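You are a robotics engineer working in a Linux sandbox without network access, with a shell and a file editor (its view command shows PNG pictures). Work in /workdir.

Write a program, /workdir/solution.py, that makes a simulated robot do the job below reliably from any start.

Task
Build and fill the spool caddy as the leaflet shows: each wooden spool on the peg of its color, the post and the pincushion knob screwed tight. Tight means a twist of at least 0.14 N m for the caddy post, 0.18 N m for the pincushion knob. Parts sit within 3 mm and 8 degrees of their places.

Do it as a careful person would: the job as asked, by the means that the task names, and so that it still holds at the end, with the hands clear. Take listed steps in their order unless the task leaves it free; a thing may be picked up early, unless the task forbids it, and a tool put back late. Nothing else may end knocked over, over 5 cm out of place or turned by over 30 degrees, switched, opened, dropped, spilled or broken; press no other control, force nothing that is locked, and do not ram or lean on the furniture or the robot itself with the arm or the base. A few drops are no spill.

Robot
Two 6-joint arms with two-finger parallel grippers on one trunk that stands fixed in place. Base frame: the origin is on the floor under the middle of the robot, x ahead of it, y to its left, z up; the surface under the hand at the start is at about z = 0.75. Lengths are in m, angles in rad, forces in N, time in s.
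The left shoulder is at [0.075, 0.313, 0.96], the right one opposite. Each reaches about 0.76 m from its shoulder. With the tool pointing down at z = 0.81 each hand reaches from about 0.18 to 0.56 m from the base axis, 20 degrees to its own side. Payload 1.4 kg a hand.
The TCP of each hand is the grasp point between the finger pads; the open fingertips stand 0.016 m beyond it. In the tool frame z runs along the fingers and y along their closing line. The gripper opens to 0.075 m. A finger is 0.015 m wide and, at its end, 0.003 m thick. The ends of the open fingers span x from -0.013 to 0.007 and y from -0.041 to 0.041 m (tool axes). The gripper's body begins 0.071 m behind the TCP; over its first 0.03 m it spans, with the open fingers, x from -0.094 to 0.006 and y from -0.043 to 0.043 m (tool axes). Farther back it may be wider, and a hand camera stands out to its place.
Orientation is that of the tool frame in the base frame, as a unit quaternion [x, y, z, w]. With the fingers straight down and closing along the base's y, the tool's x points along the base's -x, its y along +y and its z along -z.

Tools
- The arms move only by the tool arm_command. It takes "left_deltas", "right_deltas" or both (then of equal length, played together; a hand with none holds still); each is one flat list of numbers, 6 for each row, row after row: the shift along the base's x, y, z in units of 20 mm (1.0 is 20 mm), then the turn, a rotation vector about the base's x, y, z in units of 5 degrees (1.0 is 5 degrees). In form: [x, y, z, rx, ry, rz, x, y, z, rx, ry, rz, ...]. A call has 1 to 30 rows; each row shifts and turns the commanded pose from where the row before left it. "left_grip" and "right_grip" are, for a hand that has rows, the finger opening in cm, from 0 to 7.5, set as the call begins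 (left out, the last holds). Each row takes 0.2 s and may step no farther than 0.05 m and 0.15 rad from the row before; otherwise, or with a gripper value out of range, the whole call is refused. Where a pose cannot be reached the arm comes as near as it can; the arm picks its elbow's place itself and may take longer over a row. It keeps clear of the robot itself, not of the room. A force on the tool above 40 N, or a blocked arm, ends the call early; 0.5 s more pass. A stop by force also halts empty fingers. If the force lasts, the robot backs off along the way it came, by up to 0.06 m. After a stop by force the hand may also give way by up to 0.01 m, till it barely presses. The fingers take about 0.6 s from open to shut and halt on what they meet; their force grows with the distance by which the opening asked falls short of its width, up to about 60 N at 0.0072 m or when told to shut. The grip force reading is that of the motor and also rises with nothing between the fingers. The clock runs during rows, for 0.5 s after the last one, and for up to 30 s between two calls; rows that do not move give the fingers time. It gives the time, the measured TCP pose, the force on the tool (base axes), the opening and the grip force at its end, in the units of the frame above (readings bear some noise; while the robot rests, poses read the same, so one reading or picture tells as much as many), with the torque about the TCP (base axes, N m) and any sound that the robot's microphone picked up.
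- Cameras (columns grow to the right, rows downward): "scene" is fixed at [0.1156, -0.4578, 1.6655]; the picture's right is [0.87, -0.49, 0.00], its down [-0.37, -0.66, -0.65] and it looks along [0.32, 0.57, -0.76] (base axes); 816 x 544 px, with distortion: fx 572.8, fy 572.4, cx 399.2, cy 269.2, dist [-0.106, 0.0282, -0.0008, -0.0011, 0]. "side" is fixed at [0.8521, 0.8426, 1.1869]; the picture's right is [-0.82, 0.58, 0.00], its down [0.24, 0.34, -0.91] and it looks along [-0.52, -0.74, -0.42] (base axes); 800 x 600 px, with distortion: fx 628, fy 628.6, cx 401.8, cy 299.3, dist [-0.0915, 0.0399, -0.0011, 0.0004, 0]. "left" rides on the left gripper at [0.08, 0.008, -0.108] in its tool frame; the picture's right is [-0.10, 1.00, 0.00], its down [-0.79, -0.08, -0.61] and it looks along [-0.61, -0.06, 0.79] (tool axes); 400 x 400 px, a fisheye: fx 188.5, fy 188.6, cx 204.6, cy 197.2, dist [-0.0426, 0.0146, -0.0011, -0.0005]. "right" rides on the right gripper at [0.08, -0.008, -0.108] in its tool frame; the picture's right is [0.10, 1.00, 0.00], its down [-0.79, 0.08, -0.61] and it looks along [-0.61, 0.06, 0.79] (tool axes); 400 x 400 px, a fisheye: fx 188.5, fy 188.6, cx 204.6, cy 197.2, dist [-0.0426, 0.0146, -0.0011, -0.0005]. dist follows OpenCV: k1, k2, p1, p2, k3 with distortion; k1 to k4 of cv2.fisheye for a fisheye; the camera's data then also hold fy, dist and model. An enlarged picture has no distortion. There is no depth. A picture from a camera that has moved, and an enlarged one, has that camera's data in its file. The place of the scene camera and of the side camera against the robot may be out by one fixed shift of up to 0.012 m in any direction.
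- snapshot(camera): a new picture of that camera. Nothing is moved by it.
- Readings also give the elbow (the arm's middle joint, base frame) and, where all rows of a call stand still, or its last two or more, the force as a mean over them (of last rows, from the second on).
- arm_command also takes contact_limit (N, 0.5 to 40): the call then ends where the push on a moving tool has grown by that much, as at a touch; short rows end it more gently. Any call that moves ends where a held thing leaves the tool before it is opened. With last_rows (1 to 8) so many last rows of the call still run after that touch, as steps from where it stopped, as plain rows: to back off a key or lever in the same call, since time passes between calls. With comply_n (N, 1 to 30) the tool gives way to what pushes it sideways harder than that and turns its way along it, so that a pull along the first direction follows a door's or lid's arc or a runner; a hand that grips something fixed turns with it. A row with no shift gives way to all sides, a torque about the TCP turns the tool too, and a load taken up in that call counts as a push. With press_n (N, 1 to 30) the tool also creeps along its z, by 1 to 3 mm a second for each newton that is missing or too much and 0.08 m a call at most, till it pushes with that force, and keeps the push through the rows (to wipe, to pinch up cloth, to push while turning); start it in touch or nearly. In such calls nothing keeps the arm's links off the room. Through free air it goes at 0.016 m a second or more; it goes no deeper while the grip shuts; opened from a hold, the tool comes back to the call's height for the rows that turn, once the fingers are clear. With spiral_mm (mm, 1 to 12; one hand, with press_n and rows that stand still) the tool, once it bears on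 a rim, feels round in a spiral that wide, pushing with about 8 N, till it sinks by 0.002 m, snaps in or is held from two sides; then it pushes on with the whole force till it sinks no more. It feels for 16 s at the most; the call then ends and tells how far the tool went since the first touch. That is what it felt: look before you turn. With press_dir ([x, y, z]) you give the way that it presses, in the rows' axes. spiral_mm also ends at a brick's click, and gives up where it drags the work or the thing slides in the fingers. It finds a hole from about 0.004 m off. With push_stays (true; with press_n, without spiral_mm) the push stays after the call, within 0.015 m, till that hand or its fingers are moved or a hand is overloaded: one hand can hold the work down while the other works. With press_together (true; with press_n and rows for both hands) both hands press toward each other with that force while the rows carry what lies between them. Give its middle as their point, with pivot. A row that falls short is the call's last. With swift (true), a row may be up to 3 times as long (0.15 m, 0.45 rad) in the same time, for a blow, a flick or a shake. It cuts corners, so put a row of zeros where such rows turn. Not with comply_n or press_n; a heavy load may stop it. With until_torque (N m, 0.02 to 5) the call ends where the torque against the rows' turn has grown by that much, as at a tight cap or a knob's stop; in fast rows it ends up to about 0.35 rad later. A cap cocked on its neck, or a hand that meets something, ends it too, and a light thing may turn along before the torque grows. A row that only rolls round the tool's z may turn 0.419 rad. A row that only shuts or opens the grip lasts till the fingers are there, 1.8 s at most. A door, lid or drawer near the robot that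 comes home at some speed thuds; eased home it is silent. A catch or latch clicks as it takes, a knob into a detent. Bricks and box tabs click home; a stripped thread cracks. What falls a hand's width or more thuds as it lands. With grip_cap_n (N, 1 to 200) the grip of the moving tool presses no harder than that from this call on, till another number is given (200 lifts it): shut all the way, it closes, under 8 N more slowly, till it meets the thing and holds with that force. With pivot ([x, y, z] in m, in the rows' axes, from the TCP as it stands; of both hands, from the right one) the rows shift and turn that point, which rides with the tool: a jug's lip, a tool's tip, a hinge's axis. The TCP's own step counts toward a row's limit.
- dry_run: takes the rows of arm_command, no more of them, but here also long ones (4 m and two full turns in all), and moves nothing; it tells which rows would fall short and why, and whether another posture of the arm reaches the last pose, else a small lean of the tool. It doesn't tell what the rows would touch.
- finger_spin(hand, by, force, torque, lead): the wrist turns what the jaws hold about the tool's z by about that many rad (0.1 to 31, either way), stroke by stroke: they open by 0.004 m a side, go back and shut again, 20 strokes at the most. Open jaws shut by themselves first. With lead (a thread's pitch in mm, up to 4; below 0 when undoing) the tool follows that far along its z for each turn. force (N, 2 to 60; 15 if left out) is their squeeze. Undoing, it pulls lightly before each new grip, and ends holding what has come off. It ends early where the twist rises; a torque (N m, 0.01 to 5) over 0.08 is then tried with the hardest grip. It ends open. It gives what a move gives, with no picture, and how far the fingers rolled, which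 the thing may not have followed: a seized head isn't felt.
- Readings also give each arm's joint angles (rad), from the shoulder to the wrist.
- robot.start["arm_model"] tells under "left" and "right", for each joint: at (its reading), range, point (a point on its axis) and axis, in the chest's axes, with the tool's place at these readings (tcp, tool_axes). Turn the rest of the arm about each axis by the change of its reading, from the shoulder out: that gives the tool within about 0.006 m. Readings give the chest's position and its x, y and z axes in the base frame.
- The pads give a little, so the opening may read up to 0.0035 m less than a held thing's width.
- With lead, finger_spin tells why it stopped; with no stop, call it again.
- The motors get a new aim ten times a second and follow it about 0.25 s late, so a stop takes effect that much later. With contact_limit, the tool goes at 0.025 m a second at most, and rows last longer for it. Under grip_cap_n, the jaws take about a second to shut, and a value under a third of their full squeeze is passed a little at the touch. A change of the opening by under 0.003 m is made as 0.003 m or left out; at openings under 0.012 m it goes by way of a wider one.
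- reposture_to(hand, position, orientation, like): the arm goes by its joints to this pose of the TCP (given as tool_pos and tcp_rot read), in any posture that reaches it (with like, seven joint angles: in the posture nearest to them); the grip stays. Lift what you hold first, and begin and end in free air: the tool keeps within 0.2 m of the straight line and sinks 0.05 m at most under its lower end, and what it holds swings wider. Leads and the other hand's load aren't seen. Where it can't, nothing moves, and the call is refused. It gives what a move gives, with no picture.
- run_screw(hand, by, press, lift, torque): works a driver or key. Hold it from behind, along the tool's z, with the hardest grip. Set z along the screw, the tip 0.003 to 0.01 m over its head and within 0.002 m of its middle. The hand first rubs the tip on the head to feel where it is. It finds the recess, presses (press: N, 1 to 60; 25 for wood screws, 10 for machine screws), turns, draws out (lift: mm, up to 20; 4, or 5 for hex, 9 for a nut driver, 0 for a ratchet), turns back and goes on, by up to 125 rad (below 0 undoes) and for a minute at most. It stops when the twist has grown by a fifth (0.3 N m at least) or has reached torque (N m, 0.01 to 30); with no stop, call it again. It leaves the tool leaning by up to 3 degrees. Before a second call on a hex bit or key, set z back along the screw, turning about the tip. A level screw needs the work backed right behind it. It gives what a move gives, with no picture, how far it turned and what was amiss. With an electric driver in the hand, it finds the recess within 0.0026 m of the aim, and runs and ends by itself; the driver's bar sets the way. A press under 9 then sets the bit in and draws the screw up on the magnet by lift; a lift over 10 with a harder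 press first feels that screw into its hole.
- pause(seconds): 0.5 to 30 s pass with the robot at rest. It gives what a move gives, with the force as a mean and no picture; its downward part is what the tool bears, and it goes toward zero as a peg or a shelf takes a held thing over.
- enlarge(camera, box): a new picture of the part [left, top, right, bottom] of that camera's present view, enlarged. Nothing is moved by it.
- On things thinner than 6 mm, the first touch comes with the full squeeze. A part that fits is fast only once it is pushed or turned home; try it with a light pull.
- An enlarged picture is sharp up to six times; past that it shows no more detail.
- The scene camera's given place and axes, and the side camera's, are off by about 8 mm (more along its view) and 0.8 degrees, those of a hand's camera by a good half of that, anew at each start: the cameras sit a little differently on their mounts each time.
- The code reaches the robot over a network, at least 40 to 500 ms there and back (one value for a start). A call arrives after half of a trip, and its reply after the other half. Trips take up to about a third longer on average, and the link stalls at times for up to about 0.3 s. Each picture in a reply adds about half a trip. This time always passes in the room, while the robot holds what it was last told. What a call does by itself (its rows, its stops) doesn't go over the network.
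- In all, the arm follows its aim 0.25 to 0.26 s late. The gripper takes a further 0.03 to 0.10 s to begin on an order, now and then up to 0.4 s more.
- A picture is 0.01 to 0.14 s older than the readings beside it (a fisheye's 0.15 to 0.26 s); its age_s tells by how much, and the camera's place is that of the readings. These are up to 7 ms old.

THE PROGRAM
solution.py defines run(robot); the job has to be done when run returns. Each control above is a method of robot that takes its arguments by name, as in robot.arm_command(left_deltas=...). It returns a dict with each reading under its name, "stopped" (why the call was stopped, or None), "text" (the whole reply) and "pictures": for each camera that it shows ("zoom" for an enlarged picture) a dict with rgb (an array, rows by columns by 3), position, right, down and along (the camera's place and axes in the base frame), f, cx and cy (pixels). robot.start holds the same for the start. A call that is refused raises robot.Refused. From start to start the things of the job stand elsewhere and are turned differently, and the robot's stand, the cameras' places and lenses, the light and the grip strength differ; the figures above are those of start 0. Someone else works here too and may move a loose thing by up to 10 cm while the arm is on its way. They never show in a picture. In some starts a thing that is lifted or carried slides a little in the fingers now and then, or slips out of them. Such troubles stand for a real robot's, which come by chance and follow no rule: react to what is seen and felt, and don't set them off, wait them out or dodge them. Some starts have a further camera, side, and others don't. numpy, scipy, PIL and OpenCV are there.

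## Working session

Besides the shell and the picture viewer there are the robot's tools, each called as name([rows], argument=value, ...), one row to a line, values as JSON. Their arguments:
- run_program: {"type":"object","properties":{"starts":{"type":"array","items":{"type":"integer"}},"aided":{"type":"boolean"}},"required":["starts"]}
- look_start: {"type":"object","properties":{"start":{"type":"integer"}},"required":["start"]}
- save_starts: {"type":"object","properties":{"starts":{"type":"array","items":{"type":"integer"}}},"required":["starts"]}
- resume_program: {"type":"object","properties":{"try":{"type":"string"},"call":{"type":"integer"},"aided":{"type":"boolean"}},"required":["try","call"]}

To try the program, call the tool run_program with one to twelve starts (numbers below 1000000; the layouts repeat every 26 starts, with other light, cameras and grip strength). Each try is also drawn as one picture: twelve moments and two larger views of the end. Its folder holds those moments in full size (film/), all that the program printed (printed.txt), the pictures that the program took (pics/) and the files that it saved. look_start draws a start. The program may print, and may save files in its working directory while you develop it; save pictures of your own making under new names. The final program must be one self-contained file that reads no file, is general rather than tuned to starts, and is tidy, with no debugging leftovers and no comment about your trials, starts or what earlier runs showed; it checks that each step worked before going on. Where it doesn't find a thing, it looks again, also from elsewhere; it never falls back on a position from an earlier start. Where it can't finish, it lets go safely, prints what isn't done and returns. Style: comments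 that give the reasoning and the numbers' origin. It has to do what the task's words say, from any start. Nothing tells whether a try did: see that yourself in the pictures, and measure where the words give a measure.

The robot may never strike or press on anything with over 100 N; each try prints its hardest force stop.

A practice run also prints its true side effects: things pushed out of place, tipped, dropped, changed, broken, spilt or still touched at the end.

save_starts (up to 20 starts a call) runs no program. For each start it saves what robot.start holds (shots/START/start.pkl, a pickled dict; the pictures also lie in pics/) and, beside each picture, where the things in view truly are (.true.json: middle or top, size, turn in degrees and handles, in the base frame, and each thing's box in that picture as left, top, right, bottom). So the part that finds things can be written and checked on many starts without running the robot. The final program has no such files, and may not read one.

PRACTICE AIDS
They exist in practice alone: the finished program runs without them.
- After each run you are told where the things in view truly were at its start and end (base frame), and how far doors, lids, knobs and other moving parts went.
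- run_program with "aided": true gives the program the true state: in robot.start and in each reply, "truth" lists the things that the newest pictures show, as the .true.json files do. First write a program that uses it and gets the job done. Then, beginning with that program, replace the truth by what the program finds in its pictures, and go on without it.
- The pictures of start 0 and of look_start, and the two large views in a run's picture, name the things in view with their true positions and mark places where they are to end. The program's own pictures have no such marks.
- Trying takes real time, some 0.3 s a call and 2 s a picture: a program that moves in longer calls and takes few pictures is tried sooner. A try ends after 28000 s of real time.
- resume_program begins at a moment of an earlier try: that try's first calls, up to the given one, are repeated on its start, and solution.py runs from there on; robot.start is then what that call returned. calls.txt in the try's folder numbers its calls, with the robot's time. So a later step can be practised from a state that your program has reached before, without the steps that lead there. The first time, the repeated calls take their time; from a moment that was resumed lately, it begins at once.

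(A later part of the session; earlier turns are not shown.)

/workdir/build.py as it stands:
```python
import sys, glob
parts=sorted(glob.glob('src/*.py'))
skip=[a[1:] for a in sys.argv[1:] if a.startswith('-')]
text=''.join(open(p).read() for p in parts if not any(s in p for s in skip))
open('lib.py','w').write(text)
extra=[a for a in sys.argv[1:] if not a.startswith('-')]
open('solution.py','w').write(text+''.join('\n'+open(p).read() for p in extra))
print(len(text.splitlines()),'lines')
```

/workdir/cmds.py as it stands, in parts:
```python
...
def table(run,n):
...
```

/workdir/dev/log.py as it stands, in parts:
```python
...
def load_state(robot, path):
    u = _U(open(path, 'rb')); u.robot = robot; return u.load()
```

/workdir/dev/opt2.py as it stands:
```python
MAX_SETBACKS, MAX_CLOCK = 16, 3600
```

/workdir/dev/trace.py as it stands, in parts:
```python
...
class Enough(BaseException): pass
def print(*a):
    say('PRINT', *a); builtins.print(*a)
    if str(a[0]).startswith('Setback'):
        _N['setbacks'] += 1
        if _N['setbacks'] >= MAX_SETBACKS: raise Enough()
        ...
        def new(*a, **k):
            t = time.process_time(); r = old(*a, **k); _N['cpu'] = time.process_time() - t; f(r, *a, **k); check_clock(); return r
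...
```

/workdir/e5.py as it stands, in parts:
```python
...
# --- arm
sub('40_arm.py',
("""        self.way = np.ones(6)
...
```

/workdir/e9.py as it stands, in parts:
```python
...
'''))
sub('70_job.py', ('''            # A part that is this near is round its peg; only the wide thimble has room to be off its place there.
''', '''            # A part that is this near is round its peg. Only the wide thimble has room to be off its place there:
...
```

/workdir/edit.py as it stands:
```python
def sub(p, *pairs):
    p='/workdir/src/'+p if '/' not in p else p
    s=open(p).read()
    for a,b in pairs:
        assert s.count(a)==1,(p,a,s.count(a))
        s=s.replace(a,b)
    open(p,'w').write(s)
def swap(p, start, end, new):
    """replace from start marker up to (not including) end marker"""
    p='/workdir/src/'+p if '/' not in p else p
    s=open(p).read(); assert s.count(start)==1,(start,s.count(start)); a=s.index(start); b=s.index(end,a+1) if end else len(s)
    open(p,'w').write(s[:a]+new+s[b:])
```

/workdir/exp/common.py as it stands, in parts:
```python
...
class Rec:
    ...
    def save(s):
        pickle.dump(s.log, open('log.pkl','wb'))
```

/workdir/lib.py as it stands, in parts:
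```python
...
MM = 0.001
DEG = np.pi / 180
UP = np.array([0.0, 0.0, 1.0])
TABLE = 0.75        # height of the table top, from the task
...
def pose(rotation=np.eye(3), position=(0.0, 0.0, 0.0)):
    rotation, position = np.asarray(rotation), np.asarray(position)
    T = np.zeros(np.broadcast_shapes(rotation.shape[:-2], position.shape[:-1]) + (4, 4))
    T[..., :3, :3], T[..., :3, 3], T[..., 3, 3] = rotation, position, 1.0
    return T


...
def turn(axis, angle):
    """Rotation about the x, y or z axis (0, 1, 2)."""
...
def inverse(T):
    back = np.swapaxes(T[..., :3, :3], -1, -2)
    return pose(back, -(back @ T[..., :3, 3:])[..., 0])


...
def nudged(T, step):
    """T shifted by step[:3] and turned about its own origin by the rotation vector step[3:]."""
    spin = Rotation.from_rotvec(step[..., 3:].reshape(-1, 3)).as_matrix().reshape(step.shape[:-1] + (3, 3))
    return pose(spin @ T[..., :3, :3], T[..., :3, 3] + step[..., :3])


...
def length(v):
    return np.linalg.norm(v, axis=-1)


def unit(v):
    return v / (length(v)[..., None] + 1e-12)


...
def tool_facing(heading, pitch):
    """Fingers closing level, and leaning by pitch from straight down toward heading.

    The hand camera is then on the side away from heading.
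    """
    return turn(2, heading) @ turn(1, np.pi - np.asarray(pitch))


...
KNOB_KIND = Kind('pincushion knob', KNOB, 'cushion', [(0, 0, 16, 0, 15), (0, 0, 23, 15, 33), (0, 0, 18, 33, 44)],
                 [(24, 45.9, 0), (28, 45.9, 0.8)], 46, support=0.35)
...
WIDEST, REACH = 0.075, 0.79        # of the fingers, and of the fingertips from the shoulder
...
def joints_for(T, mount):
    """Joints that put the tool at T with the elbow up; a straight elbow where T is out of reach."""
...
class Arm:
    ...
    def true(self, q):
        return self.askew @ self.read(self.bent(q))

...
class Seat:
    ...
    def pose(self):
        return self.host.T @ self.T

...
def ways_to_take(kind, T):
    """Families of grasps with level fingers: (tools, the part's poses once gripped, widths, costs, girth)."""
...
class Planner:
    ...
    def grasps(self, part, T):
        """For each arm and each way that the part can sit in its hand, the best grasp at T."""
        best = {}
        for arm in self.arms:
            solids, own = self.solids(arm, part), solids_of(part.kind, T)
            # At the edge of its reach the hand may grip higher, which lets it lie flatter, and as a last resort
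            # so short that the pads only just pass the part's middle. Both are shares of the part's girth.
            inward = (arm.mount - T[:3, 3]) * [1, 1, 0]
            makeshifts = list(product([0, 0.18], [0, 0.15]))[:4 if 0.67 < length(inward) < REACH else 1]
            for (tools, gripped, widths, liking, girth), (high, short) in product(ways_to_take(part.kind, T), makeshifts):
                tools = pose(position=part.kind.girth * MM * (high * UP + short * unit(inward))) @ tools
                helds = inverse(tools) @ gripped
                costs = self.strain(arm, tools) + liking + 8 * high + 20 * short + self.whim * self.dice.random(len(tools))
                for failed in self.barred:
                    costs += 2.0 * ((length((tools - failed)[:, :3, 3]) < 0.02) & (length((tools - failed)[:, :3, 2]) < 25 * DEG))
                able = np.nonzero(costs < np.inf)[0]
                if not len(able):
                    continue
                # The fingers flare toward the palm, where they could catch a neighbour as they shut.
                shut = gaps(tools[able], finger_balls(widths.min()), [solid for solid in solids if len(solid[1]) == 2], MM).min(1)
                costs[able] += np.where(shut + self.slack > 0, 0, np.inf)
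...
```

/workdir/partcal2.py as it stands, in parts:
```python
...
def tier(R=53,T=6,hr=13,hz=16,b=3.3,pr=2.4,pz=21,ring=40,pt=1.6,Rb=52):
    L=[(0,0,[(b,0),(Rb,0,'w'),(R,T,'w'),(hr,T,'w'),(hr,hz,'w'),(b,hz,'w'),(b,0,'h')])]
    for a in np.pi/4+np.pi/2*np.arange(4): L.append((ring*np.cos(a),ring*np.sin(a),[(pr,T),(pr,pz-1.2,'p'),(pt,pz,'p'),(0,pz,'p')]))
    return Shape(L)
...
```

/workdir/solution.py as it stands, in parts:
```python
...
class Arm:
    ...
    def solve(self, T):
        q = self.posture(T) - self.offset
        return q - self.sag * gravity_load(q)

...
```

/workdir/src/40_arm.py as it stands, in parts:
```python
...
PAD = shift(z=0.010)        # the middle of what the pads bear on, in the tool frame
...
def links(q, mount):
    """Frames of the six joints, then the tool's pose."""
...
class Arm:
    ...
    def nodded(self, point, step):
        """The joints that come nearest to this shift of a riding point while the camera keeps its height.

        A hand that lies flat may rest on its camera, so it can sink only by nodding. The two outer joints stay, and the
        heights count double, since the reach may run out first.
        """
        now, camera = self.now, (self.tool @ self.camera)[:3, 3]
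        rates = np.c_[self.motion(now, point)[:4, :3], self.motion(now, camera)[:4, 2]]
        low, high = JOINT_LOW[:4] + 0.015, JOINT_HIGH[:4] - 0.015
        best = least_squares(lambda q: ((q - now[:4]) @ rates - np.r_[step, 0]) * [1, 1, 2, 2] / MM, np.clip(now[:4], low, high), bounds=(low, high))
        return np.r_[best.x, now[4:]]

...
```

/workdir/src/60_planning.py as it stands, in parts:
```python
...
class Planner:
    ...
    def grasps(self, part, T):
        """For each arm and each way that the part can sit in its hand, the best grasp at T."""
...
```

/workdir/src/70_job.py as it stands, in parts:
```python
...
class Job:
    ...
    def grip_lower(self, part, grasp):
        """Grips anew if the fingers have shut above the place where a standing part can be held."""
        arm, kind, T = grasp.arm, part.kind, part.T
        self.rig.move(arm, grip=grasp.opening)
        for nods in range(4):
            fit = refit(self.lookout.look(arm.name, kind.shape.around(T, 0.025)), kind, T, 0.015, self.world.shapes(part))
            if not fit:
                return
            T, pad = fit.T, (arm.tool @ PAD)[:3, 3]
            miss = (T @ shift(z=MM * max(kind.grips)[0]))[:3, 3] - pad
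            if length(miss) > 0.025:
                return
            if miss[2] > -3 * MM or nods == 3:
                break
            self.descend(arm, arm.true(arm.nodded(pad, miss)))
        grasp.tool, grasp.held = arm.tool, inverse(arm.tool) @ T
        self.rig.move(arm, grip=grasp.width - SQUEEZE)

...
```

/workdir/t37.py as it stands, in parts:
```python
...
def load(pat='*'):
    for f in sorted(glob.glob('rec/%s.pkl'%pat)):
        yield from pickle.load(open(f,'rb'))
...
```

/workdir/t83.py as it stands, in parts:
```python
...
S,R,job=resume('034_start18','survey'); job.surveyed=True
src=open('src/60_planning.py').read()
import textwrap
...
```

resume_program(try="039_start400", call=593, aided=true)

```text
start 400: the program ran to its end; ended at 999 s after 15 calls; force stops 0; side effects: none; picture: runs/042_start400/film.png
truly, at the start (base frame, m): caddy base middle [0.544, 0.101, 0.775], turned -98.0 degrees; green wooden spool middle [0.515, 0.408, 0.779], turned -172.0 degrees; white wooden spool middle [0.47, 0.315, 0.779], turned 180.0 degrees; red wooden spool middle [0.317, 0.155, 0.77], turned -33.0 degrees; purple wooden spool middle [0.446, 0.373, 0.779], turned -63.0 degrees; yellow wooden spool middle [0.53, 0.315, 0.779], turned 180.0 degrees; blue wooden spool middle [0.572, 0.45, 0.77], turned 71.0 degrees; orange wooden spool middle [0.298, 0.418, 0.77], turned 97.0 degrees; upper caddy tier middle [0.498, -0.105, 0.769], turned -90.0 degrees; pink-wound steel bobbin middle [0.465, -0.205, 0.765], turned 180.0 degrees; pink-wound steel bobbin middle [0.515, -0.205, 0.765], turned 180.0 degrees; pink-wound steel bobbin middle [0.323, 0.015, 0.756], turned 67.0 degrees; brass thimble middle [0.63, -0.332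, 0.761], turned 3.0 degrees; caddy post middle [0.303, 0.216, 0.764], turned -43.0 degrees; pincushion knob middle [0.745, -0.172, 0.772], turned 64.0 degrees; spool board middle [0.53, 0.315, 0.754], turned -90.0 degrees
truly, at the end (base frame, m): caddy base middle [0.534, 0.102, 0.775], turned 137.0 degrees; green wooden spool middle [0.473, 0.078, 0.79], turned 148.0 degrees; white wooden spool middle [0.6, 0.096, 0.79], turned 157.0 degrees; red wooden spool middle [0.579, 0.15, 0.79], turned 26.0 degrees; purple wooden spool middle [0.571, 0.046, 0.79], turned -45.0 degrees; yellow wooden spool middle [0.477, 0.135, 0.79], turned 158.0 degrees; blue wooden spool middle [0.514, 0.038, 0.79], turned 28.0 degrees; orange wooden spool middle [0.525, 0.167, 0.79], turned 93.0 degrees; upper caddy tier middle [0.534, 0.102, 0.861], turned -43.0 degrees; pink-wound steel bobbin middle [0.458, -0.206, 0.765], turned 178.0 degrees; pink-wound steel bobbin middle [0.508, -0.208, 0.765], turned 178.0 degrees; pink-wound steel bobbin middle [0.323, 0.015, 0.756], turned 67.0 degrees; brass thimble middle [0.63, -0.332, 0.761], turned 3.0 degrees; caddy post middle [0.534, 0.102, 0.825], turned 72.0 degrees; pincushion knob middle [0.759, -0.166, 0.772], turned 109.0 degrees; bobbin board middle [0.535, -0.149, 0.758], turned -92.0 degrees
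Traceback (most recent call last):
  File "solution.py", line 2556, in run
    try: main(r)
         ~~~~^^^
  File "solution.py", line 2733, in run
    held = job.lookout.in_hand(arm, part, grasp.held)
  File "solution.py", line 2603, in new
    t = time.process_time(); r = old(*a, **k); _N['cpu'] = time.process_time() - t; f(r, *a, **k); check_clock(); return r
                                 ~~~^^^^^^^^^
  File "solution.py", line 2061, in in_hand
    raise Trouble(f'the {part.kind.name} is not to be seen in the hand')
<run_path>.Trouble: the pincushion knob is not to be seen in the hand
```

```bash
cd /workdir; d=$(ls -d runs/04*_start400 | tail -1); echo $d; cut -c1-260 $d/say.txt | head -30; cat > t97.py <<'E'
from PIL import Image
import pickle,glob,numpy as np
from lib import *
np.set_printoptions(precision=1,suppress=True,linewidth=200)
d=sorted(glob.glob('runs/04*_start400'))[-1]+'/'
a=[Image.open(f).convert('RGB') for f in sorted(glob.glob(d+'pics/*zoom.png'))][1:]
M=Image.new('RGB',(400*len(a),400))
for i in range(len(a)): M.paste(a[i].resize((400,400)),(400*i,0))
M.save('v400.png')
f=open(d+'log.pkl','rb')
while True:
    try: n,k,r=pickle.load(f)
    except EOFError: break
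    if 'right_tool_pos' in r:
        T=pose(Rotation.from_quat(r['right_tcp_rot']).as_matrix(), r['right_tool_pos'])
        print(n,T[:3,3]*1e3,joints_for(T,np.array([0.06,-0.3,0.96]))*100,r['right_force'],r['right_moment'],r['right_opening'],r['stopped'])
E
python3 t97.py
```

```text
runs/042_start400
[7 982] knob [ 774.19 -176.79  747.38] 4.19 0.61
[8 987]   down err [0.38 1.13 0.24] F [-1.7  1.3  3.6]
[9 988] first False 0.0366
[11 990]    refit sup 0.66 pad in part 44.25 off [ 3.44  3.06 44.1 ] cam 20.78 tilt 4.18 pitch 64.62 q [ 19.1  141.55 -92.62   4.16  -3.93  -4.79] [-1.3  0.6  5. ] [-0.13  0.59 -0.13]
[12 995]   down err [ 0.34  8.11 -1.13] F [0.1 2.2 4.4]
[13 995]    refit sup 0.60 pad in part 29.69 off [-12.82   6.66  29.47] cam 17.61 tilt 4.17 pitch 59.80 q [  19.89  145.93 -102.83   18.78   -3.22   -3.05] [0.1 2.2 4.4] [-0.13  0.68 -0.35]
[14 997] second False 36.60
[16 999] up False 36.60
[16 999] Traceback (most recent call last):
  File "solution.py", line 2556, in run
    try: main(r)
         ~~~~^^^
  File "solution.py", line 2733, in run
    held = job.lookout.in_hand(arm, part, grasp.held)
  File "solution.py", line 2603, in new
    t = time.process_time(); r = old(*a, **k); _N['cpu'] = time.process_time() - t; f(r, *a, **k); check_clock(); return r
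                                 ~~~^^^^^^^^^
  File "solution.py", line 2061, in in_hand
    raise Trouble(f'the {part.kind.name} is not to be seen in the hand')
<run_path>.Trouble: the pincushion knob is not to be seen in the hand

[16 999] PRINT Traceback (most recent call last):
  File "solution.py", line 2556, in run
    try: main(r)
         ~~~~^^^
  File "solution.py", line 2733, in run
    held = job.lookout.in_hand(arm, part, grasp.held)
  File "solution.py", line 2603, in new
    t = time.process_time(); r = old(*a, **k); _N['cpu'] = time.process_time() - t; f(r, *a, **k); check_clock(); return r
                                 ~~~^^^^^^^^^
start [ 756.7 -171.   777.8] [ 19.5 141.3 -92.2   4.9  -4.1  -4.2] [0.3, 1.7, 5.0] [-0.15, 0.93, -0.21] 0.0595 None
reposture_to [ 757.  -169.9  778. ] [ 19.7 141.6 -92.7   4.9  -4.3  -4.1] [9.1, 2.0, 0.1] [0.01, 0.43, 0.0] 0.0595 None
arm_command [ 758.4 -173.   778.5] [ 19.2 141.9 -93.4   5.   -4.   -4.5] [-1.7, 1.3, 3.6] [-0.04, 0.21, -0.11] 0.0595 None
arm_command [ 758.9 -173.1  779.1] [ 19.1 141.9 -93.5   4.8  -3.7  -4.9] [-0.5, -0.1, 2.9] [0.03, 0.12, -0.08] 0.0366 None
arm_command [ 758.4 -173.3  779.1] [ 19.1 141.4 -92.4   4.3  -3.8  -4.8] [-1.3, 0.6, 5.0] [-0.13, 0.59, -0.13] 0.0595 None
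arm_command [ 747.6 -168.1  766.1] [  19.9  146.2 -103.4   19.2   -3.    -3.1] [0.1, 2.2, 4.4] [-0.13, 0.68, -0.35] 0.0595 None
arm_command [ 748.6 -168.   766.2] [  19.8  147.  -104.9   19.6   -2.9   -3.3] [3.9, 2.9, 3.4] [-0.08, 0.67, -0.35] 0.0366 None
arm_command [ 750.8 -174.1  821.9] [  19.   136.1 -104.    28.4   -2.8   -5.1] [3.6, 1.7, -3.4] [0.08, -0.12, -0.02] 0.0366 None
```

View /workdir/v400.png

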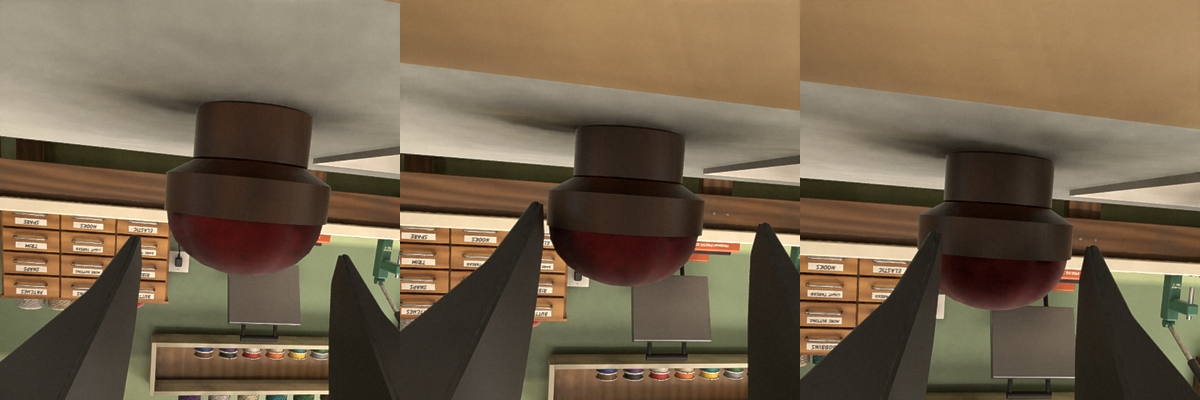

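```bash
cd /workdir && PYTHONPATH=. python3 - <<'E'
from edit import *
sub('40_arm.py',("[1, 1, 2, 2] / MM","[4, 4, 1, 4] / MM"))
sub('70_job.py',("for nods in range(4):","for nods in range(3):"),("nods == 3","nods == 2"))
E
python3 build.py dev/log.py dev/trace.py dev/opt2.py dev/x22.py
```

```text
2527 lines
```

resume_program(try="039_start400", call=593, aided=true)

```text
start 400: the program ran to its end; ended at 1004 s after 17 calls; force stops 0; side effects: none; picture: runs/043_start400/film.png
truly, at the start (base frame, m): caddy base middle [0.544, 0.101, 0.775], turned -98.0 degrees; green wooden spool middle [0.515, 0.408, 0.779], turned -172.0 degrees; white wooden spool middle [0.47, 0.315, 0.779], turned 180.0 degrees; red wooden spool middle [0.317, 0.155, 0.77], turned -33.0 degrees; purple wooden spool middle [0.446, 0.373, 0.779], turned -63.0 degrees; yellow wooden spool middle [0.53, 0.315, 0.779], turned 180.0 degrees; blue wooden spool middle [0.572, 0.45, 0.77], turned 71.0 degrees; orange wooden spool middle [0.298, 0.418, 0.77], turned 97.0 degrees; upper caddy tier middle [0.498, -0.105, 0.769], turned -90.0 degrees; pink-wound steel bobbin middle [0.465, -0.205, 0.765], turned 180.0 degrees; pink-wound steel bobbin middle [0.515, -0.205, 0.765], turned 180.0 degrees; pink-wound steel bobbin middle [0.323, 0.015, 0.756], turned 67.0 degrees; brass thimble middle [0.63, -0.332, 0.761], turned 3.0 degrees; caddy post middle [0.303, 0.216, 0.764], turned -43.0 degrees; pincushion knob middle [0.745, -0.172, 0.772], turned 64.0 degrees; spool board middle [0.53, 0.315, 0.754], turned -90.0 degrees
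truly, at the end (base frame, m): caddy base middle [0.534, 0.102, 0.775], turned 137.0 degrees; green wooden spool middle [0.473, 0.078, 0.79], turned 148.0 degrees; white wooden spool middle [0.6, 0.096, 0.79], turned 157.0 degrees; red wooden spool middle [0.579, 0.15, 0.79], turned 26.0 degrees; purple wooden spool middle [0.571, 0.046, 0.79], turned -45.0 degrees; yellow wooden spool middle [0.477, 0.135, 0.79], turned 158.0 degrees; blue wooden spool middle [0.514, 0.038, 0.79], turned 28.0 degrees; orange wooden spool middle [0.525, 0.167, 0.79], turned 93.0 degrees; upper caddy tier middle [0.534, 0.102, 0.861], turned -43.0 degrees; pink-wound steel bobbin middle [0.465, -0.205, 0.765], turned 180.0 degrees; pink-wound steel bobbin middle [0.515, -0.205, 0.765], turned 180.0 degrees; pink-wound steel bobbin middle [0.323, 0.015, 0.756], turned 67.0 degrees; brass thimble middle [0.63, -0.332, 0.761], turned 3.0 degrees; caddy post middle [0.534, 0.102, 0.825], turned 72.0 degrees; pincushion knob middle [0.747, -0.168, 0.772], turned 64.0 degrees; bobbin board middle [0.54, -0.145, 0.758], turned -90.0 degrees
Traceback (most recent call last):
  File "solution.py", line 2556, in run
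    try: main(r)
         ~~~~^^^
  File "solution.py", line 2733, in run
    held = job.lookout.in_hand(arm, part, grasp.held)
  File "solution.py", line 2603, in new
    t = time.process_time(); r = old(*a, **k); _N['cpu'] = time.process_time() - t; f(r, *a, **k); check_clock(); return r
                                 ~~~^^^^^^^^^
  File "solution.py", line 2061, in in_hand
    raise Trouble(f'the {part.kind.name} is not to be seen in the hand')
<run_path>.Trouble: the pincushion knob is not to be seen in the hand
```

```bash
cd /workdir; d=$(ls -d runs/04*_start400 | tail -1); echo $d; cut -c1-260 $d/say.txt | head -14; python3 t97.py
```

```text
runs/043_start400
[7 982] knob [ 774.4  -176.69  747.37] 4.19 0.61
[8 987]   down err [0.73 1.44 1.76] F [-0.6  1.5  3.3]
[9 988] first False 0.0366
[11 990]    refit sup 0.64 pad in part 44.66 off [ 3.37  4.09 44.44] cam 21.37 tilt 4.05 pitch 64.54 q [ 19.21 142.56 -94.85   5.5   -4.05  -4.71] [-0.1  1.2  3.3] [-0.01  0.11 -0.09]
[12 995]   down err [ 0.3   7.09 -1.27] F [3.4 2.1 4.3]
[13 995]    refit sup 0.65 pad in part 36.72 off [-6.07  7.79 36.35] cam 18.99 tilt 4.18 pitch 62.18 q [  19.74  146.81 -104.03   14.88   -3.49   -3.4 ] [3.4 2.1 4.3] [-0.09  0.79 -0.34]
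[14 1000]   down err [-3.5   3.72 -0.2 ] F [-16.6  -2.1   5.8]
[15 1000]    refit sup 0.62 pad in part 41.32 off [-3.44  5.63 41.06] cam 20.29 tilt 4.14 pitch 63.55 q [ 19.27 144.02 -97.81   8.62  -3.3   -2.54] [-16.6  -2.1   5.8] [-0.06  0.44 -0.16]
[16 1002] second False 36.60
[18 1004] up False 36.60
[18 1004] Traceback (most recent call last):
  File "solution.py", line 2556, in run
    try: main(r)
         ~~~~^^^
start [ 756.7 -171.   777.8] [ 19.5 141.3 -92.2   4.9  -4.1  -4.2] [0.3, 1.7, 5.0] [-0.15, 0.93, -0.21] 0.0595 None
reposture_to [ 757.2 -169.8  778. ] [ 19.7 141.8 -93.1   5.1  -4.3  -4.1] [9.0, 2.0, 0.1] [0.0, 0.43, -0.03] 0.0595 None
arm_command [ 759.  -172.6  780. ] [ 19.3 141.9 -93.8   5.1  -4.5  -4.2] [-0.6, 1.5, 3.3] [-0.02, 0.1, -0.09] 0.0595 None
arm_command [ 759.1 -172.9  779.9] [ 19.3 142.  -94.    5.2  -4.4  -4.7] [-0.9, 0.7, 3.7] [-0.04, 0.15, -0.08] 0.0366 None
arm_command [ 759.4 -172.6  779.5] [ 19.2 142.4 -94.6   5.5  -3.9  -4.7] [-0.1, 1.2, 3.3] [-0.01, 0.11, -0.09] 0.0595 None
arm_command [ 755.5 -168.2  772.4] [  19.8  147.  -104.7   15.4   -3.7   -3.4] [3.4, 2.1, 4.3] [-0.09, 0.79, -0.34] 0.0595 None
arm_command [ 757.7 -170.5  775.9] [ 19.3 143.8 -97.2   8.2  -3.2  -2.5] [-16.6, -2.1, 5.8] [-0.06, 0.44, -0.16] 0.0595 None
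arm_command [ 761.7 -170.8  779.2] [ 19.  145.  -99.8   7.9  -2.6  -3.7] [-12.0, -0.9, 3.5] [-0.01, 0.07, -0.05] 0.0366 None
arm_command [ 769.2 -170.8  847.9] [  18.9  135.9 -105.8   19.1   -2.5   -4.1] [11.4, 3.4, -1.7] [0.07, -0.11, -0.06] 0.0366 None
```

View /workdir/v400.png

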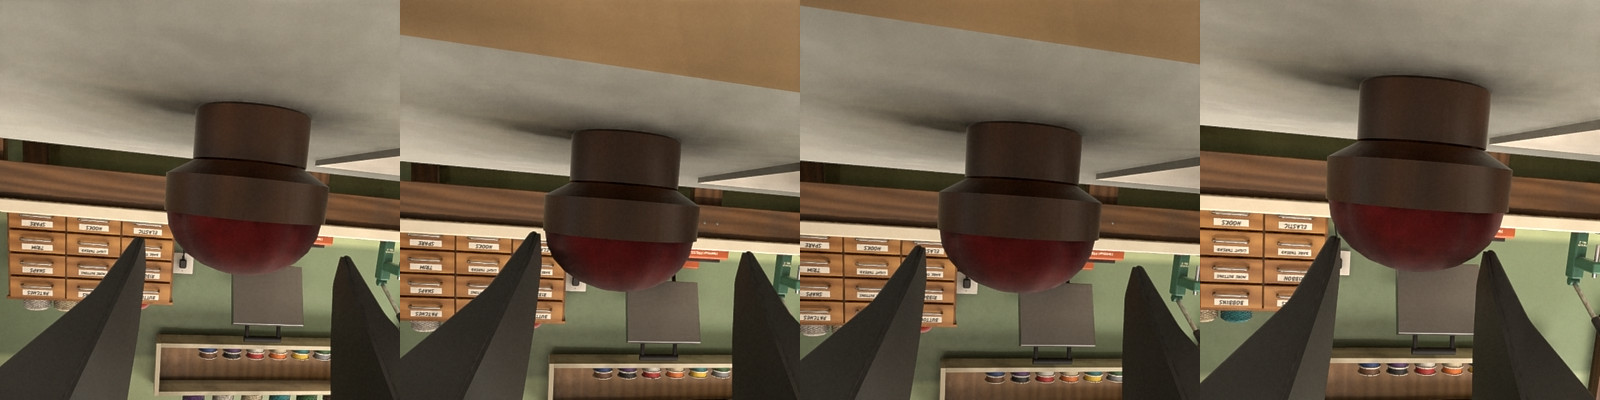

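```bash
cd /workdir && cat > t98.py <<'E'
from lib import *
np.set_printoptions(precision=1,suppress=True,linewidth=200)
m=np.array([0.06,-0.3,0.96])
for q in ([.191,1.414,-.924,.043,-.04,-.048],[.199,1.462,-1.034,.192,-.03,-.03],[.198,1.47,-1.047,.154,-.03,-.03]):
    L=links(np.array(q),m); print([ (np.array([length((f[:3,3]-m)[:2]),f[2,3]])*1e3).round(0).tolist() for f in L], np.arccos(-L[-1][2,2])/DEG)
# reach of pad for height, pitch
for q2 in (-1.0,-1.04,-1.1):
  for h in (0.023,0.030,0.036,0.044):
    row=[]
    for p in (58,60,62,64,66,70,75,80):
        r=np.arange(0.6,0.8,0.0005)
        T=pose(position=np.c_[m[0]+r,m[1]+0*r,TABLE+h+0*r])@tool_facing(0,p*DEG)@inverse(PAD)
        q=joints_for(inverse(nudged(pose(position=m) @ turn(1, -0.02), np.zeros(6)) @ pose(position=-m))@T,m)
        ok=q[:,2]>q2; row.append(r[ok].max()*1e3)
    print(q2,h,np.array(row))
print(length(np.array([.745,-.172])-m[:2]))
E
python3 t98.py; sed -n 1,10p src/40_arm.py; sed -n 30,75p src/40_arm.py
```

```text
[[0.0, 960.0], [20.0, 960.0], [281.0, 1001.0], [525.0, 939.0], [589.0, 901.0], [589.0, 901.0], [710.0, 779.0]] 59.488383652793054
[[0.0, 960.0], [20.0, 960.0], [282.0, 989.0], [530.0, 942.0], [591.0, 899.0], [591.0, 899.0], [700.0, 766.0]] 54.49501999960929
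[[0.0, 960.0], [20.0, 960.0], [283.0, 987.0], [531.0, 941.0], [593.0, 900.0], [593.0, 900.0], [708.0, 773.0]] 56.957114302945556
-1.0 0.023 [717.5 723.  728.5 733.  737.5 745.5 753.  758. ]
-1.0 0.03 [718.  723.5 728.5 733.5 738.5 746.5 754.  759. ]
-1.0 0.036 [718.  723.5 729.  734.  738.5 747.  755.  760. ]
-1.0 0.044 [718.  723.5 729.  734.5 739.  747.5 756.  761.5]
-1.04 0.023 [719.  724.5 730.  735.  739.5 747.  754.5 759.5]
-1.04 0.03 [719.5 725.  730.5 735.5 740.  748.  755.5 761. ]
-1.04 0.036 [719.5 725.  730.5 735.5 740.5 748.5 756.5 762. ]
-1.04 0.044 [719.5 725.5 731.  736.  740.5 749.  757.5 763. ]
-1.1 0.023 [721.  727.  732.  737.  741.5 749.  756.5 761.5]
-1.1 0.03 [721.5 727.  732.5 737.5 742.  750.  757.5 763. ]
-1.1 0.036 [721.5 727.  732.5 737.5 742.5 750.5 758.5 764. ]
-1.1 0.044 [721.5 727.5 733.  738.  742.5 751.  759.5 765. ]
0.6968565132077048

# ---------------------------------------------------------------------------------------------
# The arms. Lengths are those of robot.start["arm_model"]. Joints are counted alike for both
# arms: yaw, three pitches, wrist yaw and roll, all zero with the upper arm upright and the
# forearm and fingers pointing ahead.
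# ---------------------------------------------------------------------------------------------

SHOULDER_OUT, UPPER_ARM, FOREARM, WRIST_LINK = 0.02, 0.264, (0.245, 0.06), 0.0741
WRIST_TO_TOOL = shift(x=0.1662, z=-0.044) @ turn(1, np.pi / 2)
# The arm's ranges less a margin. The elbow stays 18 degrees short of straight: near full

def finger_balls(opening):
    """The fingers as balls (x, y, z, radius) in the tool frame that follow their outline, in clusters of eight."""
    z, across, outer = grid([16, 12, 7, 2, -4, -12, -21, -32, -44, -57, -69], np.linspace(0, 1, 4), [0, 1])
    flare = np.interp(z, [-57, -20.9, 12.15, 16], [-93, -34.7, -8.9, 3])
    thickness = np.interp(z, [-57, -40.9, -12.4, 14.1, 16], [24, 19.4, 7.8, 3, 2])
    fingers = both_fingers(np.c_[6 + across * (flare - 6), outer * thickness, z] * MM, opening)
    return np.c_[np.vstack(fingers), np.tile(np.clip(0.06 * (2 - z), 0, 4), 2) * MM]


def hand_balls(opening):
    """The whole hand. Its body is as the task gives it; the camera is a 20 mm cube on a stalk, to one side or the other."""
    z, around = grid([-95, -135], np.arange(8) * np.pi / 4)
    body = np.c_[-44 + 28 * np.cos(around), 28 * np.sin(around), z, 24 + 0 * z]
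    y, corner = grid([-12, 0, 12], np.arange(4) * np.pi / 2 - 7 * DEG)
    camera = np.c_[82.4 + 7 * np.cos(corner), y, -111.2 + 7 * np.sin(corner), 6.5 + 0 * y]
    stalk = np.linspace((68, 0, -124, 10), (30, 0, -136, 10), 4)
    return np.r_[finger_balls(opening), np.r_[body, camera, stalk] * MM]


# The forearm's outer half and the wrist, each in its joint's frame, as pictures show them. The wrist's
# yaw motor stands out by 95 mm, on the side away from the camera.
FOREARM_BALLS = np.r_[np.linspace((120, 0, 60, 36), (220, 0, 60, 36), 6), [(245, -12, 60, 42), (245, 12, 60, 42)]] * MM
WRIST_BALLS = np.array([(37, 0, 0, 42), (74, 0, 0, 45), (74, 0, 50, 34), (40, 0, 65, 30),
                        (59, 0, 76, 21), (89, 0, 76, 21), (74, -15, 76, 21), (74, 15, 76, 21)]) * MM


def links(q, mount):
    """Frames of the six joints, then the tool's pose."""
    q = np.moveaxis(q, -1, 0)
    steps = (turn(2, q[0]), shift(x=SHOULDER_OUT) @ turn(1, q[1]), shift(z=UPPER_ARM) @ turn(1, q[2]),
             shift(x=FOREARM[0], z=FOREARM[1]) @ turn(1, q[3]), shift(x=WRIST_LINK) @ turn(2, q[4]),
             turn(0, q[5]), WRIST_TO_TOOL)
    frames = [pose(position=mount)]
    for step in steps:
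        frames.append(frames[-1] @ step)
    return frames[1:]


def joints_for(T, mount):
    """Joints that put the tool at T with the elbow up; a straight elbow where T is out of reach."""
    wrist = T @ inverse(WRIST_TO_TOOL)
    x, y, z = np.moveaxis(wrist[..., :3, 3] - mount, -1, 0)
    yaw = np.arctan2(y, x)
    wrist = turn(2, -yaw) @ wrist
    side, pitch = np.arcsin(np.clip(wrist[..., 1, 0], -1, 1)), np.arctan2(-wrist[..., 2, 0], wrist[..., 0, 0])
```

```bash
cd /workdir && rm -r src && cp -r bak/src_c19_before src && PYTHONPATH=. python3 - <<'E'
from edit import *
sub('60_planning.py',
("""            makeshifts = list(product([0, 0.18], [0, 0.15]))[:4 if 0.67 < length(inward) < REACH else 1]
            for (tools, gripped, widths, liking, girth), (high, short) in product(ways_to_take(part.kind, T), makeshifts):
                tools = pose(position=part.kind.girth * MM * (high * UP + short * unit(inward))) @ tools
""","""            makeshifts = list(product([0, 0.18], [0, 0.15], [0])) if 0.67 < length(inward) < REACH else [(0, 0, 0)]
            if len(makeshifts) > 1 and part.kind is KNOB_KIND:
                # The knob's dome gives no hold higher up. But being round, it can be held with one finger high and one low:
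                # that roll swings the camera up from under the hand, and the lower fingertip still clears the table.
                makeshifts = product([0], [0, 0.15], np.array([0, -35, 35]) * DEG)
            for (tools, gripped, widths, liking, girth), (high, short, roll) in product(ways_to_take(part.kind, T), makeshifts):
                tools = pose(position=part.kind.girth * MM * (high * UP + short * unit(inward))) @ tools @ turn(2, roll)
"""),
("+ liking + 8 * high + 20 * short +","+ liking + 8 * high + 20 * short + 2.5 * abs(roll) +"))
E
python3 build.py; cat > t99.py <<'E'
import json,glob,pickle,time
from lib import *
np.set_printoptions(precision=1,suppress=True,linewidth=200)
seen={}
for f in sorted(glob.glob('shots/*/pics/*.true.json')+glob.glob('shots/*/*.true.json')):
    n=int(f.split('/')[1]); j=json.load(open(f)); j=j['things'] if isinstance(j,dict) and 'things' in j else j
    for t in j:
        if isinstance(t,dict) and 'knob' in t['name']:
            c=t.get('centre',t.get('middle')); seen[n%26]=(c,[round(float(length(np.array(c[:2])-[0.06,y])),3) for y in (0.3,-0.3)],t.get('tilt'))
for k in sorted(seen): print(k,seen[k])
E
python3 t99.py; ls runs/033_start10 runs/030_start10 | head -40
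```

```text
2499 lines
0 ([0.601, -0.133, 0.781], [0.693, 0.566], 0)
1 ([0.399, -0.203, 0.772], [0.607, 0.353], 0)
2 ([0.611, -0.062, 0.781], [0.659, 0.6], 0)
3 ([0.377, -0.268, 0.772], [0.65, 0.319], 0)
4 ([0.768, -0.232, 0.772], [0.886, 0.711], 0)
5 ([0.564, -0.302, 0.772], [0.785, 0.504], 0)
6 ([0.761, -0.218, 0.772], [0.872, 0.706], 0)
7 ([0.694, -0.149, 0.772], [0.777, 0.652], 0)
8 ([0.352, -0.241, 0.772], [0.615, 0.298], 0)
9 ([0.729, -0.154, 0.772], [0.809, 0.685], 0)
10 ([0.745, -0.172, 0.772], [0.832, 0.697], 0)
11 ([0.591, -0.359, 0.772], [0.846, 0.534], 0)
12 ([0.444, 0.113, 0.772], [0.427, 0.564], 0)
13 ([0.752, -0.11, 0.772], [0.804, 0.718], 0)
14 ([0.781, -0.304, 0.772], [0.941, 0.721], 0)
15 ([0.706, -0.18, 0.772], [0.805, 0.657], 0)
16 ([0.605, -0.055, 0.781], [0.65, 0.598], 0)
17 ([0.286, -0.209, 0.772], [0.557, 0.244], 0)
18 ([0.563, -0.149, 0.781], [0.674, 0.525], 0)
19 ([0.734, -0.136, 0.772], [0.803, 0.694], 0)
20 ([0.733, -0.18, 0.772], [0.827, 0.684], 0)
21 ([0.594, -0.296, 0.781], [0.8, 0.534], 0)
22 ([0.492, -0.373, 0.772], [0.8, 0.438], 0)
23 ([0.553, -0.413, 0.772], [0.867, 0.506], 0)
24 ([0.711, -0.296, 0.772], [0.883, 0.651], 0)
25 ([0.571, -0.305, 0.772], [0.792, 0.511], 0)
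runs/030_start10:
calls.txt
film
film.png
log.pkl
pics
printed.txt
say.txt
solution.py
state_0.pkl
state_1.pkl
state_10.pkl
state_11.pkl
state_2.pkl
state_3.pkl
state_4.pkl
state_5.pkl
state_6.pkl
state_7.pkl
state_8.pkl
state_survey.pkl

runs/033_start10:
calls.txt
film
film.png
log.pkl
pics
printed.txt
say.txt
solution.py
state_0.pkl
state_1.pkl
state_10.pkl
state_11.pkl
state_12.pkl
state_13.pkl
state_2.pkl
state_3.pkl
state_4.pkl
```

```bash
cd /workdir && rm -r src && cp -r bak/src_c19_before src && PYTHONPATH=. python3 - <<'E'
from edit import *
sub('60_planning.py',
("""            makeshifts = list(product([0, 0.18], [0, 0.15]))[:4 if 0.67 < length(inward) < REACH else 1]
            for (tools, gripped, widths, liking, girth), (high, short) in product(ways_to_take(part.kind, T), makeshifts):
                tools = pose(position=part.kind.girth * MM * (high * UP + short * unit(inward))) @ tools
""","""            makeshifts = list(product([0, 0.18], [0, 0.15], [0]))[:4 if 0.67 < length(inward) < REACH else 1]
            if len(makeshifts) > 1 and self.slack and part.kind is KNOB_KIND:
                # The knob's dome gives a poor hold. But being round, it can also be held with one finger high and one low.
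                # That roll swings the camera up from under the hand; at 35 degrees the lower fingertip still clears the table.
                makeshifts += [(0, 0, -35 * DEG), (0, 0, 35 * DEG)]
            for (tools, gripped, widths, liking, girth), (high, short, roll) in product(ways_to_take(part.kind, T), makeshifts):
                tools = pose(position=part.kind.girth * MM * (high * UP + short * unit(inward))) @ tools @ turn(2, roll)
"""),
("+ liking + 8 * high + 20 * short +","+ liking + 8 * high + 20 * short + 2 * abs(roll) +"))
E
python3 build.py dev/log.py dev/trace.py dev/opt2.py; cp solution.py devlib.py; python3 build.py; grep -n "STATE" runs/033_start10/say.txt runs/030_start10/say.txt | head -30; cat > t100.py <<'E'
import sys,time,glob
import devlib
from devlib import *
np.set_printoptions(precision=2,suppress=True,linewidth=200)
job=load_state(None,sys.argv[1]); pl,w=job.planner,job.world; part=w.knob
print(part.T[:3,3], [a.offset for a in job.rig.arms][1], 'tier',w.tier.seat is not None)
for dx in (0,0.010):
  T0=part.T; part.T=pose(position=dx*unit((T0[:3,3]-job.rig.arms[1].mount)*[1,1,0]))@T0
  for slack in (0,0.002,0.004,0.008):
    pl.slack=slack; pl.whim=0; t=time.time(); gs=sorted(pl.grasps(part,part.T),key=lambda g:g.cost)
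    print('dx',dx,'slack',slack,len(gs),'%.1fs'%(time.time()-t))
    for g in gs[:3]:
        t=g.tool; print('   cost %.2f'%g.cost,'pitch %.0f'%(np.arccos(-t[2,2])/DEG),'tiltY %.0f'%(np.arcsin(t[2,1])/DEG),'pad',(t@PAD-part.T)[:3,3]*1e3,'open',g.opening,'q',g.arm.solve(t),'cam',((t@g.arm.camera)[:3,3]-[0,0,TABLE])*1e3)
  part.T=T0
E
python3 t100.py runs/033_start10/state_8.pkl
```

```text
2499 lines
2499 lines
runs/033_start10/say.txt:6:[104 108] STATE survey after call 103
runs/033_start10/say.txt:30:[201 354] STATE 0 after call 200
runs/033_start10/say.txt:43:[246 414] STATE 1 after call 245
runs/033_start10/say.txt:55:[282 464] STATE 2 after call 281
runs/033_start10/say.txt:68:[318 514] STATE 3 after call 317
runs/033_start10/say.txt:79:[346 555] STATE 4 after call 345
runs/033_start10/say.txt:91:[376 596] STATE 5 after call 375
runs/033_start10/say.txt:102:[407 644] STATE 6 after call 406
runs/033_start10/say.txt:112:[432 686] STATE 7 after call 431
runs/033_start10/say.txt:123:[464 728] STATE 8 after call 463
runs/033_start10/say.txt:165:[625 1256] STATE 9 after call 624
runs/033_start10/say.txt:177:[650 1303] STATE 10 after call 649
runs/033_start10/say.txt:189:[682 1360] STATE 11 after call 681
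runs/033_start10/say.txt:207:[724 1456] STATE 12 after call 723
runs/033_start10/say.txt:219:[754 1501] STATE 13 after call 753
runs/030_start10/say.txt:6:[104 102] STATE survey after call 103
runs/030_start10/say.txt:30:[205 365] STATE 0 after call 204
runs/030_start10/say.txt:42:[237 410] STATE 1 after call 236
runs/030_start10/say.txt:54:[274 463] STATE 2 after call 273
runs/030_start10/say.txt:65:[305 510] STATE 3 after call 304
runs/030_start10/say.txt:77:[331 547] STATE 4 after call 330
runs/030_start10/say.txt:89:[356 581] STATE 5 after call 355
runs/030_start10/say.txt:101:[387 627] STATE 6 after call 386
runs/030_start10/say.txt:113:[418 671] STATE 7 after call 417
runs/030_start10/say.txt:125:[450 711] STATE 8 after call 449
runs/030_start10/say.txt:186:[628 1016] STATE 10 after call 627
runs/030_start10/say.txt:198:[653 1057] STATE 11 after call 652
 PRINT [ 0.76 -0.16  0.75] [ 0.   -0.   -0.03 -0.07  0.02  0.06] tier True
[ 0.76 -0.16  0.75] [ 0.   -0.   -0.03 -0.07  0.02  0.06] tier True
 PRINT dx 0 slack 0 2 0.4s
dx 0 slack 0 2 0.4s
 PRINT    cost 7.81 pitch 58 tiltY 0 pad [-5.29 -1.08 32.28] open 0.06 q [ 0.2   1.4  -0.96  0.2  -0.04 -0.04] cam [ 607.78 -193.32   29.15]
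   cost 7.81 pitch 58 tiltY 0 pad [-5.29 -1.08 32.28] open 0.06 q [ 0.2   1.4  -0.96  0.2  -0.04 -0.04] cam [ 607.78 -193.32   29.15]
 PRINT    cost 8.30 pitch 60 tiltY 0 pad [-5.29 -1.08 36.28] open 0.06 q [ 0.2   1.35 -0.85  0.1  -0.05 -0.04] cam [ 607.98 -193.28   28.02]
   cost 8.30 pitch 60 tiltY 0 pad [-5.29 -1.08 36.28] open 0.06 q [ 0.2   1.35 -0.85  0.1  -0.05 -0.04] cam [ 607.98 -193.28   28.02]
 PRINT dx 0 slack 0.00 6 0.6s
dx 0 slack 0.002 6 0.6s
 PRINT    cost 6.78 pitch 62 tiltY 0 pad [ 1.48  0.26 36.28] open 0.06 q [ 0.2   1.38 -0.87  0.07 -0.05 -0.05] cam [ 615.12 -191.88   22.9 ]
   cost 6.78 pitch 62 tiltY 0 pad [ 1.48  0.26 36.28] open 0.06 q [ 0.2   1.38 -0.87  0.07 -0.05 -0.05] cam [ 615.12 -191.88   22.9 ]
 PRINT    cost 7.10 pitch 62 tiltY 0 pad [-5.47 -0.59 36.28] open 0.06 q [ 0.12  1.4  -0.93  0.14  0.33 -0.25] cam [ 627.09 -239.97   22.9 ]
   cost 7.10 pitch 62 tiltY 0 pad [-5.47 -0.59 36.28] open 0.06 q [ 0.12  1.4  -0.93  0.14  0.33 -0.25] cam [ 627.09 -239.97   22.9 ]
 PRINT    cost 7.81 pitch 58 tiltY 0 pad [-5.29 -1.08 32.28] open 0.06 q [ 0.2   1.4  -0.96  0.2  -0.04 -0.04] cam [ 607.78 -193.32   29.15]
   cost 7.81 pitch 58 tiltY 0 pad [-5.29 -1.08 32.28] open 0.06 q [ 0.2   1.4  -0.96  0.2  -0.04 -0.04] cam [ 607.78 -193.32   29.15]
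 PRINT dx 0 slack 0.00 9 0.6s
dx 0 slack 0.004 9 0.6s
 PRINT    cost 6.78 pitch 62 tiltY 0 pad [ 1.48  0.26 36.28] open 0.06 q [ 0.2   1.38 -0.87  0.07 -0.05 -0.05] cam [ 615.12 -191.88   22.9 ]
   cost 6.78 pitch 62 tiltY 0 pad [ 1.48  0.26 36.28] open 0.06 q [ 0.2   1.38 -0.87  0.07 -0.05 -0.05] cam [ 615.12 -191.88   22.9 ]
 PRINT    cost 7.10 pitch 62 tiltY 0 pad [-5.47 -0.59 36.28] open 0.06 q [ 0.12  1.4  -0.93  0.14  0.33 -0.25] cam [ 627.09 -239.97   22.9 ]
   cost 7.10 pitch 62 tiltY 0 pad [-5.47 -0.59 36.28] open 0.06 q [ 0.12  1.4  -0.93  0.14  0.33 -0.25] cam [ 627.09 -239.97   22.9 ]
 PRINT    cost 7.81 pitch 58 tiltY 0 pad [-5.29 -1.08 32.28] open 0.06 q [ 0.2   1.4  -0.96  0.2  -0.04 -0.04] cam [ 607.78 -193.32   29.15]
   cost 7.81 pitch 58 tiltY 0 pad [-5.29 -1.08 32.28] open 0.06 q [ 0.2   1.4  -0.96  0.2  -0.04 -0.04] cam [ 607.78 -193.32   29.15]
 PRINT dx 0 slack 0.01 19 0.6s
dx 0 slack 0.008 19 0.6s
 PRINT    cost 5.02 pitch 64 tiltY 0 pad [ 1.3   0.75 36.28] open 0.06 q [ 0.12  1.44 -0.97  0.11  0.34 -0.24] cam [ 634.34 -238.35   17.8 ]
   cost 5.02 pitch 64 tiltY 0 pad [ 1.3   0.75 36.28] open 0.06 q [ 0.12  1.44 -0.97  0.11  0.34 -0.24] cam [ 634.34 -238.35   17.8 ]
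 PRINT    cost 6.33 pitch 62 tiltY 0 pad [ 1.48  0.26 32.28] open 0.06 q [ 0.2   1.39 -0.87  0.06 -0.05 -0.05] cam [ 615.12 -191.88   18.9 ]
   cost 6.33 pitch 62 tiltY 0 pad [ 1.48  0.26 32.28] open 0.06 q [ 0.2   1.39 -0.87  0.06 -0.05 -0.05] cam [ 615.12 -191.88   18.9 ]
 PRINT    cost 6.36 pitch 60 tiltY 0 pad [ 1.48  0.26 24.  ] open 0.06 q [ 0.2   1.45 -0.99  0.15 -0.05 -0.04] cam [ 614.74 -191.94   15.74]
   cost 6.36 pitch 60 tiltY 0 pad [ 1.48  0.26 24.  ] open 0.06 q [ 0.2   1.45 -0.99  0.15 -0.05 -0.04] cam [ 614.74 -191.94   15.74]
 PRINT dx 0.01 slack 0 0 0.3s
dx 0.01 slack 0 0 0.3s
 PRINT dx 0.01 slack 0.00 1 0.4s
dx 0.01 slack 0.002 1 0.4s
 PRINT    cost 9.13 pitch 62 tiltY 0 pad [-5.29 -1.08 36.28] open 0.06 q [ 0.2   1.41 -0.93  0.1  -0.05 -0.05] cam [ 618.16 -191.28   22.9 ]
   cost 9.13 pitch 62 tiltY 0 pad [-5.29 -1.08 36.28] open 0.06 q [ 0.2   1.41 -0.93  0.1  -0.05 -0.05] cam [ 618.16 -191.28   22.9 ]
 PRINT dx 0.01 slack 0.00 1 0.4s
dx 0.01 slack 0.004 1 0.4s
 PRINT    cost 9.13 pitch 62 tiltY 0 pad [-5.29 -1.08 36.28] open 0.06 q [ 0.2   1.41 -0.93  0.1  -0.05 -0.05] cam [ 618.16 -191.28   22.9 ]
   cost 9.13 pitch 62 tiltY 0 pad [-5.29 -1.08 36.28] open 0.06 q [ 0.2   1.41 -0.93  0.1  -0.05 -0.05] cam [ 618.16 -191.28   22.9 ]
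 PRINT dx 0.01 slack 0.01 4 0.4s
dx 0.01 slack 0.008 4 0.4s
 PRINT    cost 5.11 pitch 64 tiltY 0 pad [ 1.48  0.26 36.28] open 0.06 q [ 0.2   1.44 -0.97  0.07 -0.05 -0.05] cam [ 625.47 -189.84   17.8 ]
   cost 5.11 pitch 64 tiltY 0 pad [ 1.48  0.26 36.28] open 0.06 q [ 0.2   1.44 -0.97  0.07 -0.05 -0.05] cam [ 625.47 -189.84   17.8 ]
 PRINT    cost 8.66 pitch 62 tiltY 0 pad [-5.29 -1.08 32.28] open 0.06 q [ 0.2   1.42 -0.93  0.09 -0.05 -0.05] cam [ 618.16 -191.28   18.9 ]
   cost 8.66 pitch 62 tiltY 0 pad [-5.29 -1.08 32.28] open 0.06 q [ 0.2   1.42 -0.93  0.09 -0.05 -0.05] cam [ 618.16 -191.28   18.9 ]
 PRINT    cost 8.90 pitch 64 tiltY 0 pad [-5.29 -1.08 36.28] open 0.06 q [ 0.2   1.38 -0.84 -0.   -0.05 -0.05] cam [ 618.71 -191.18   17.8 ]
   cost 8.90 pitch 64 tiltY 0 pad [-5.29 -1.08 36.28] open 0.06 q [ 0.2   1.38 -0.84 -0.   -0.05 -0.05] cam [ 618.71 -191.18   17.8 ]
```

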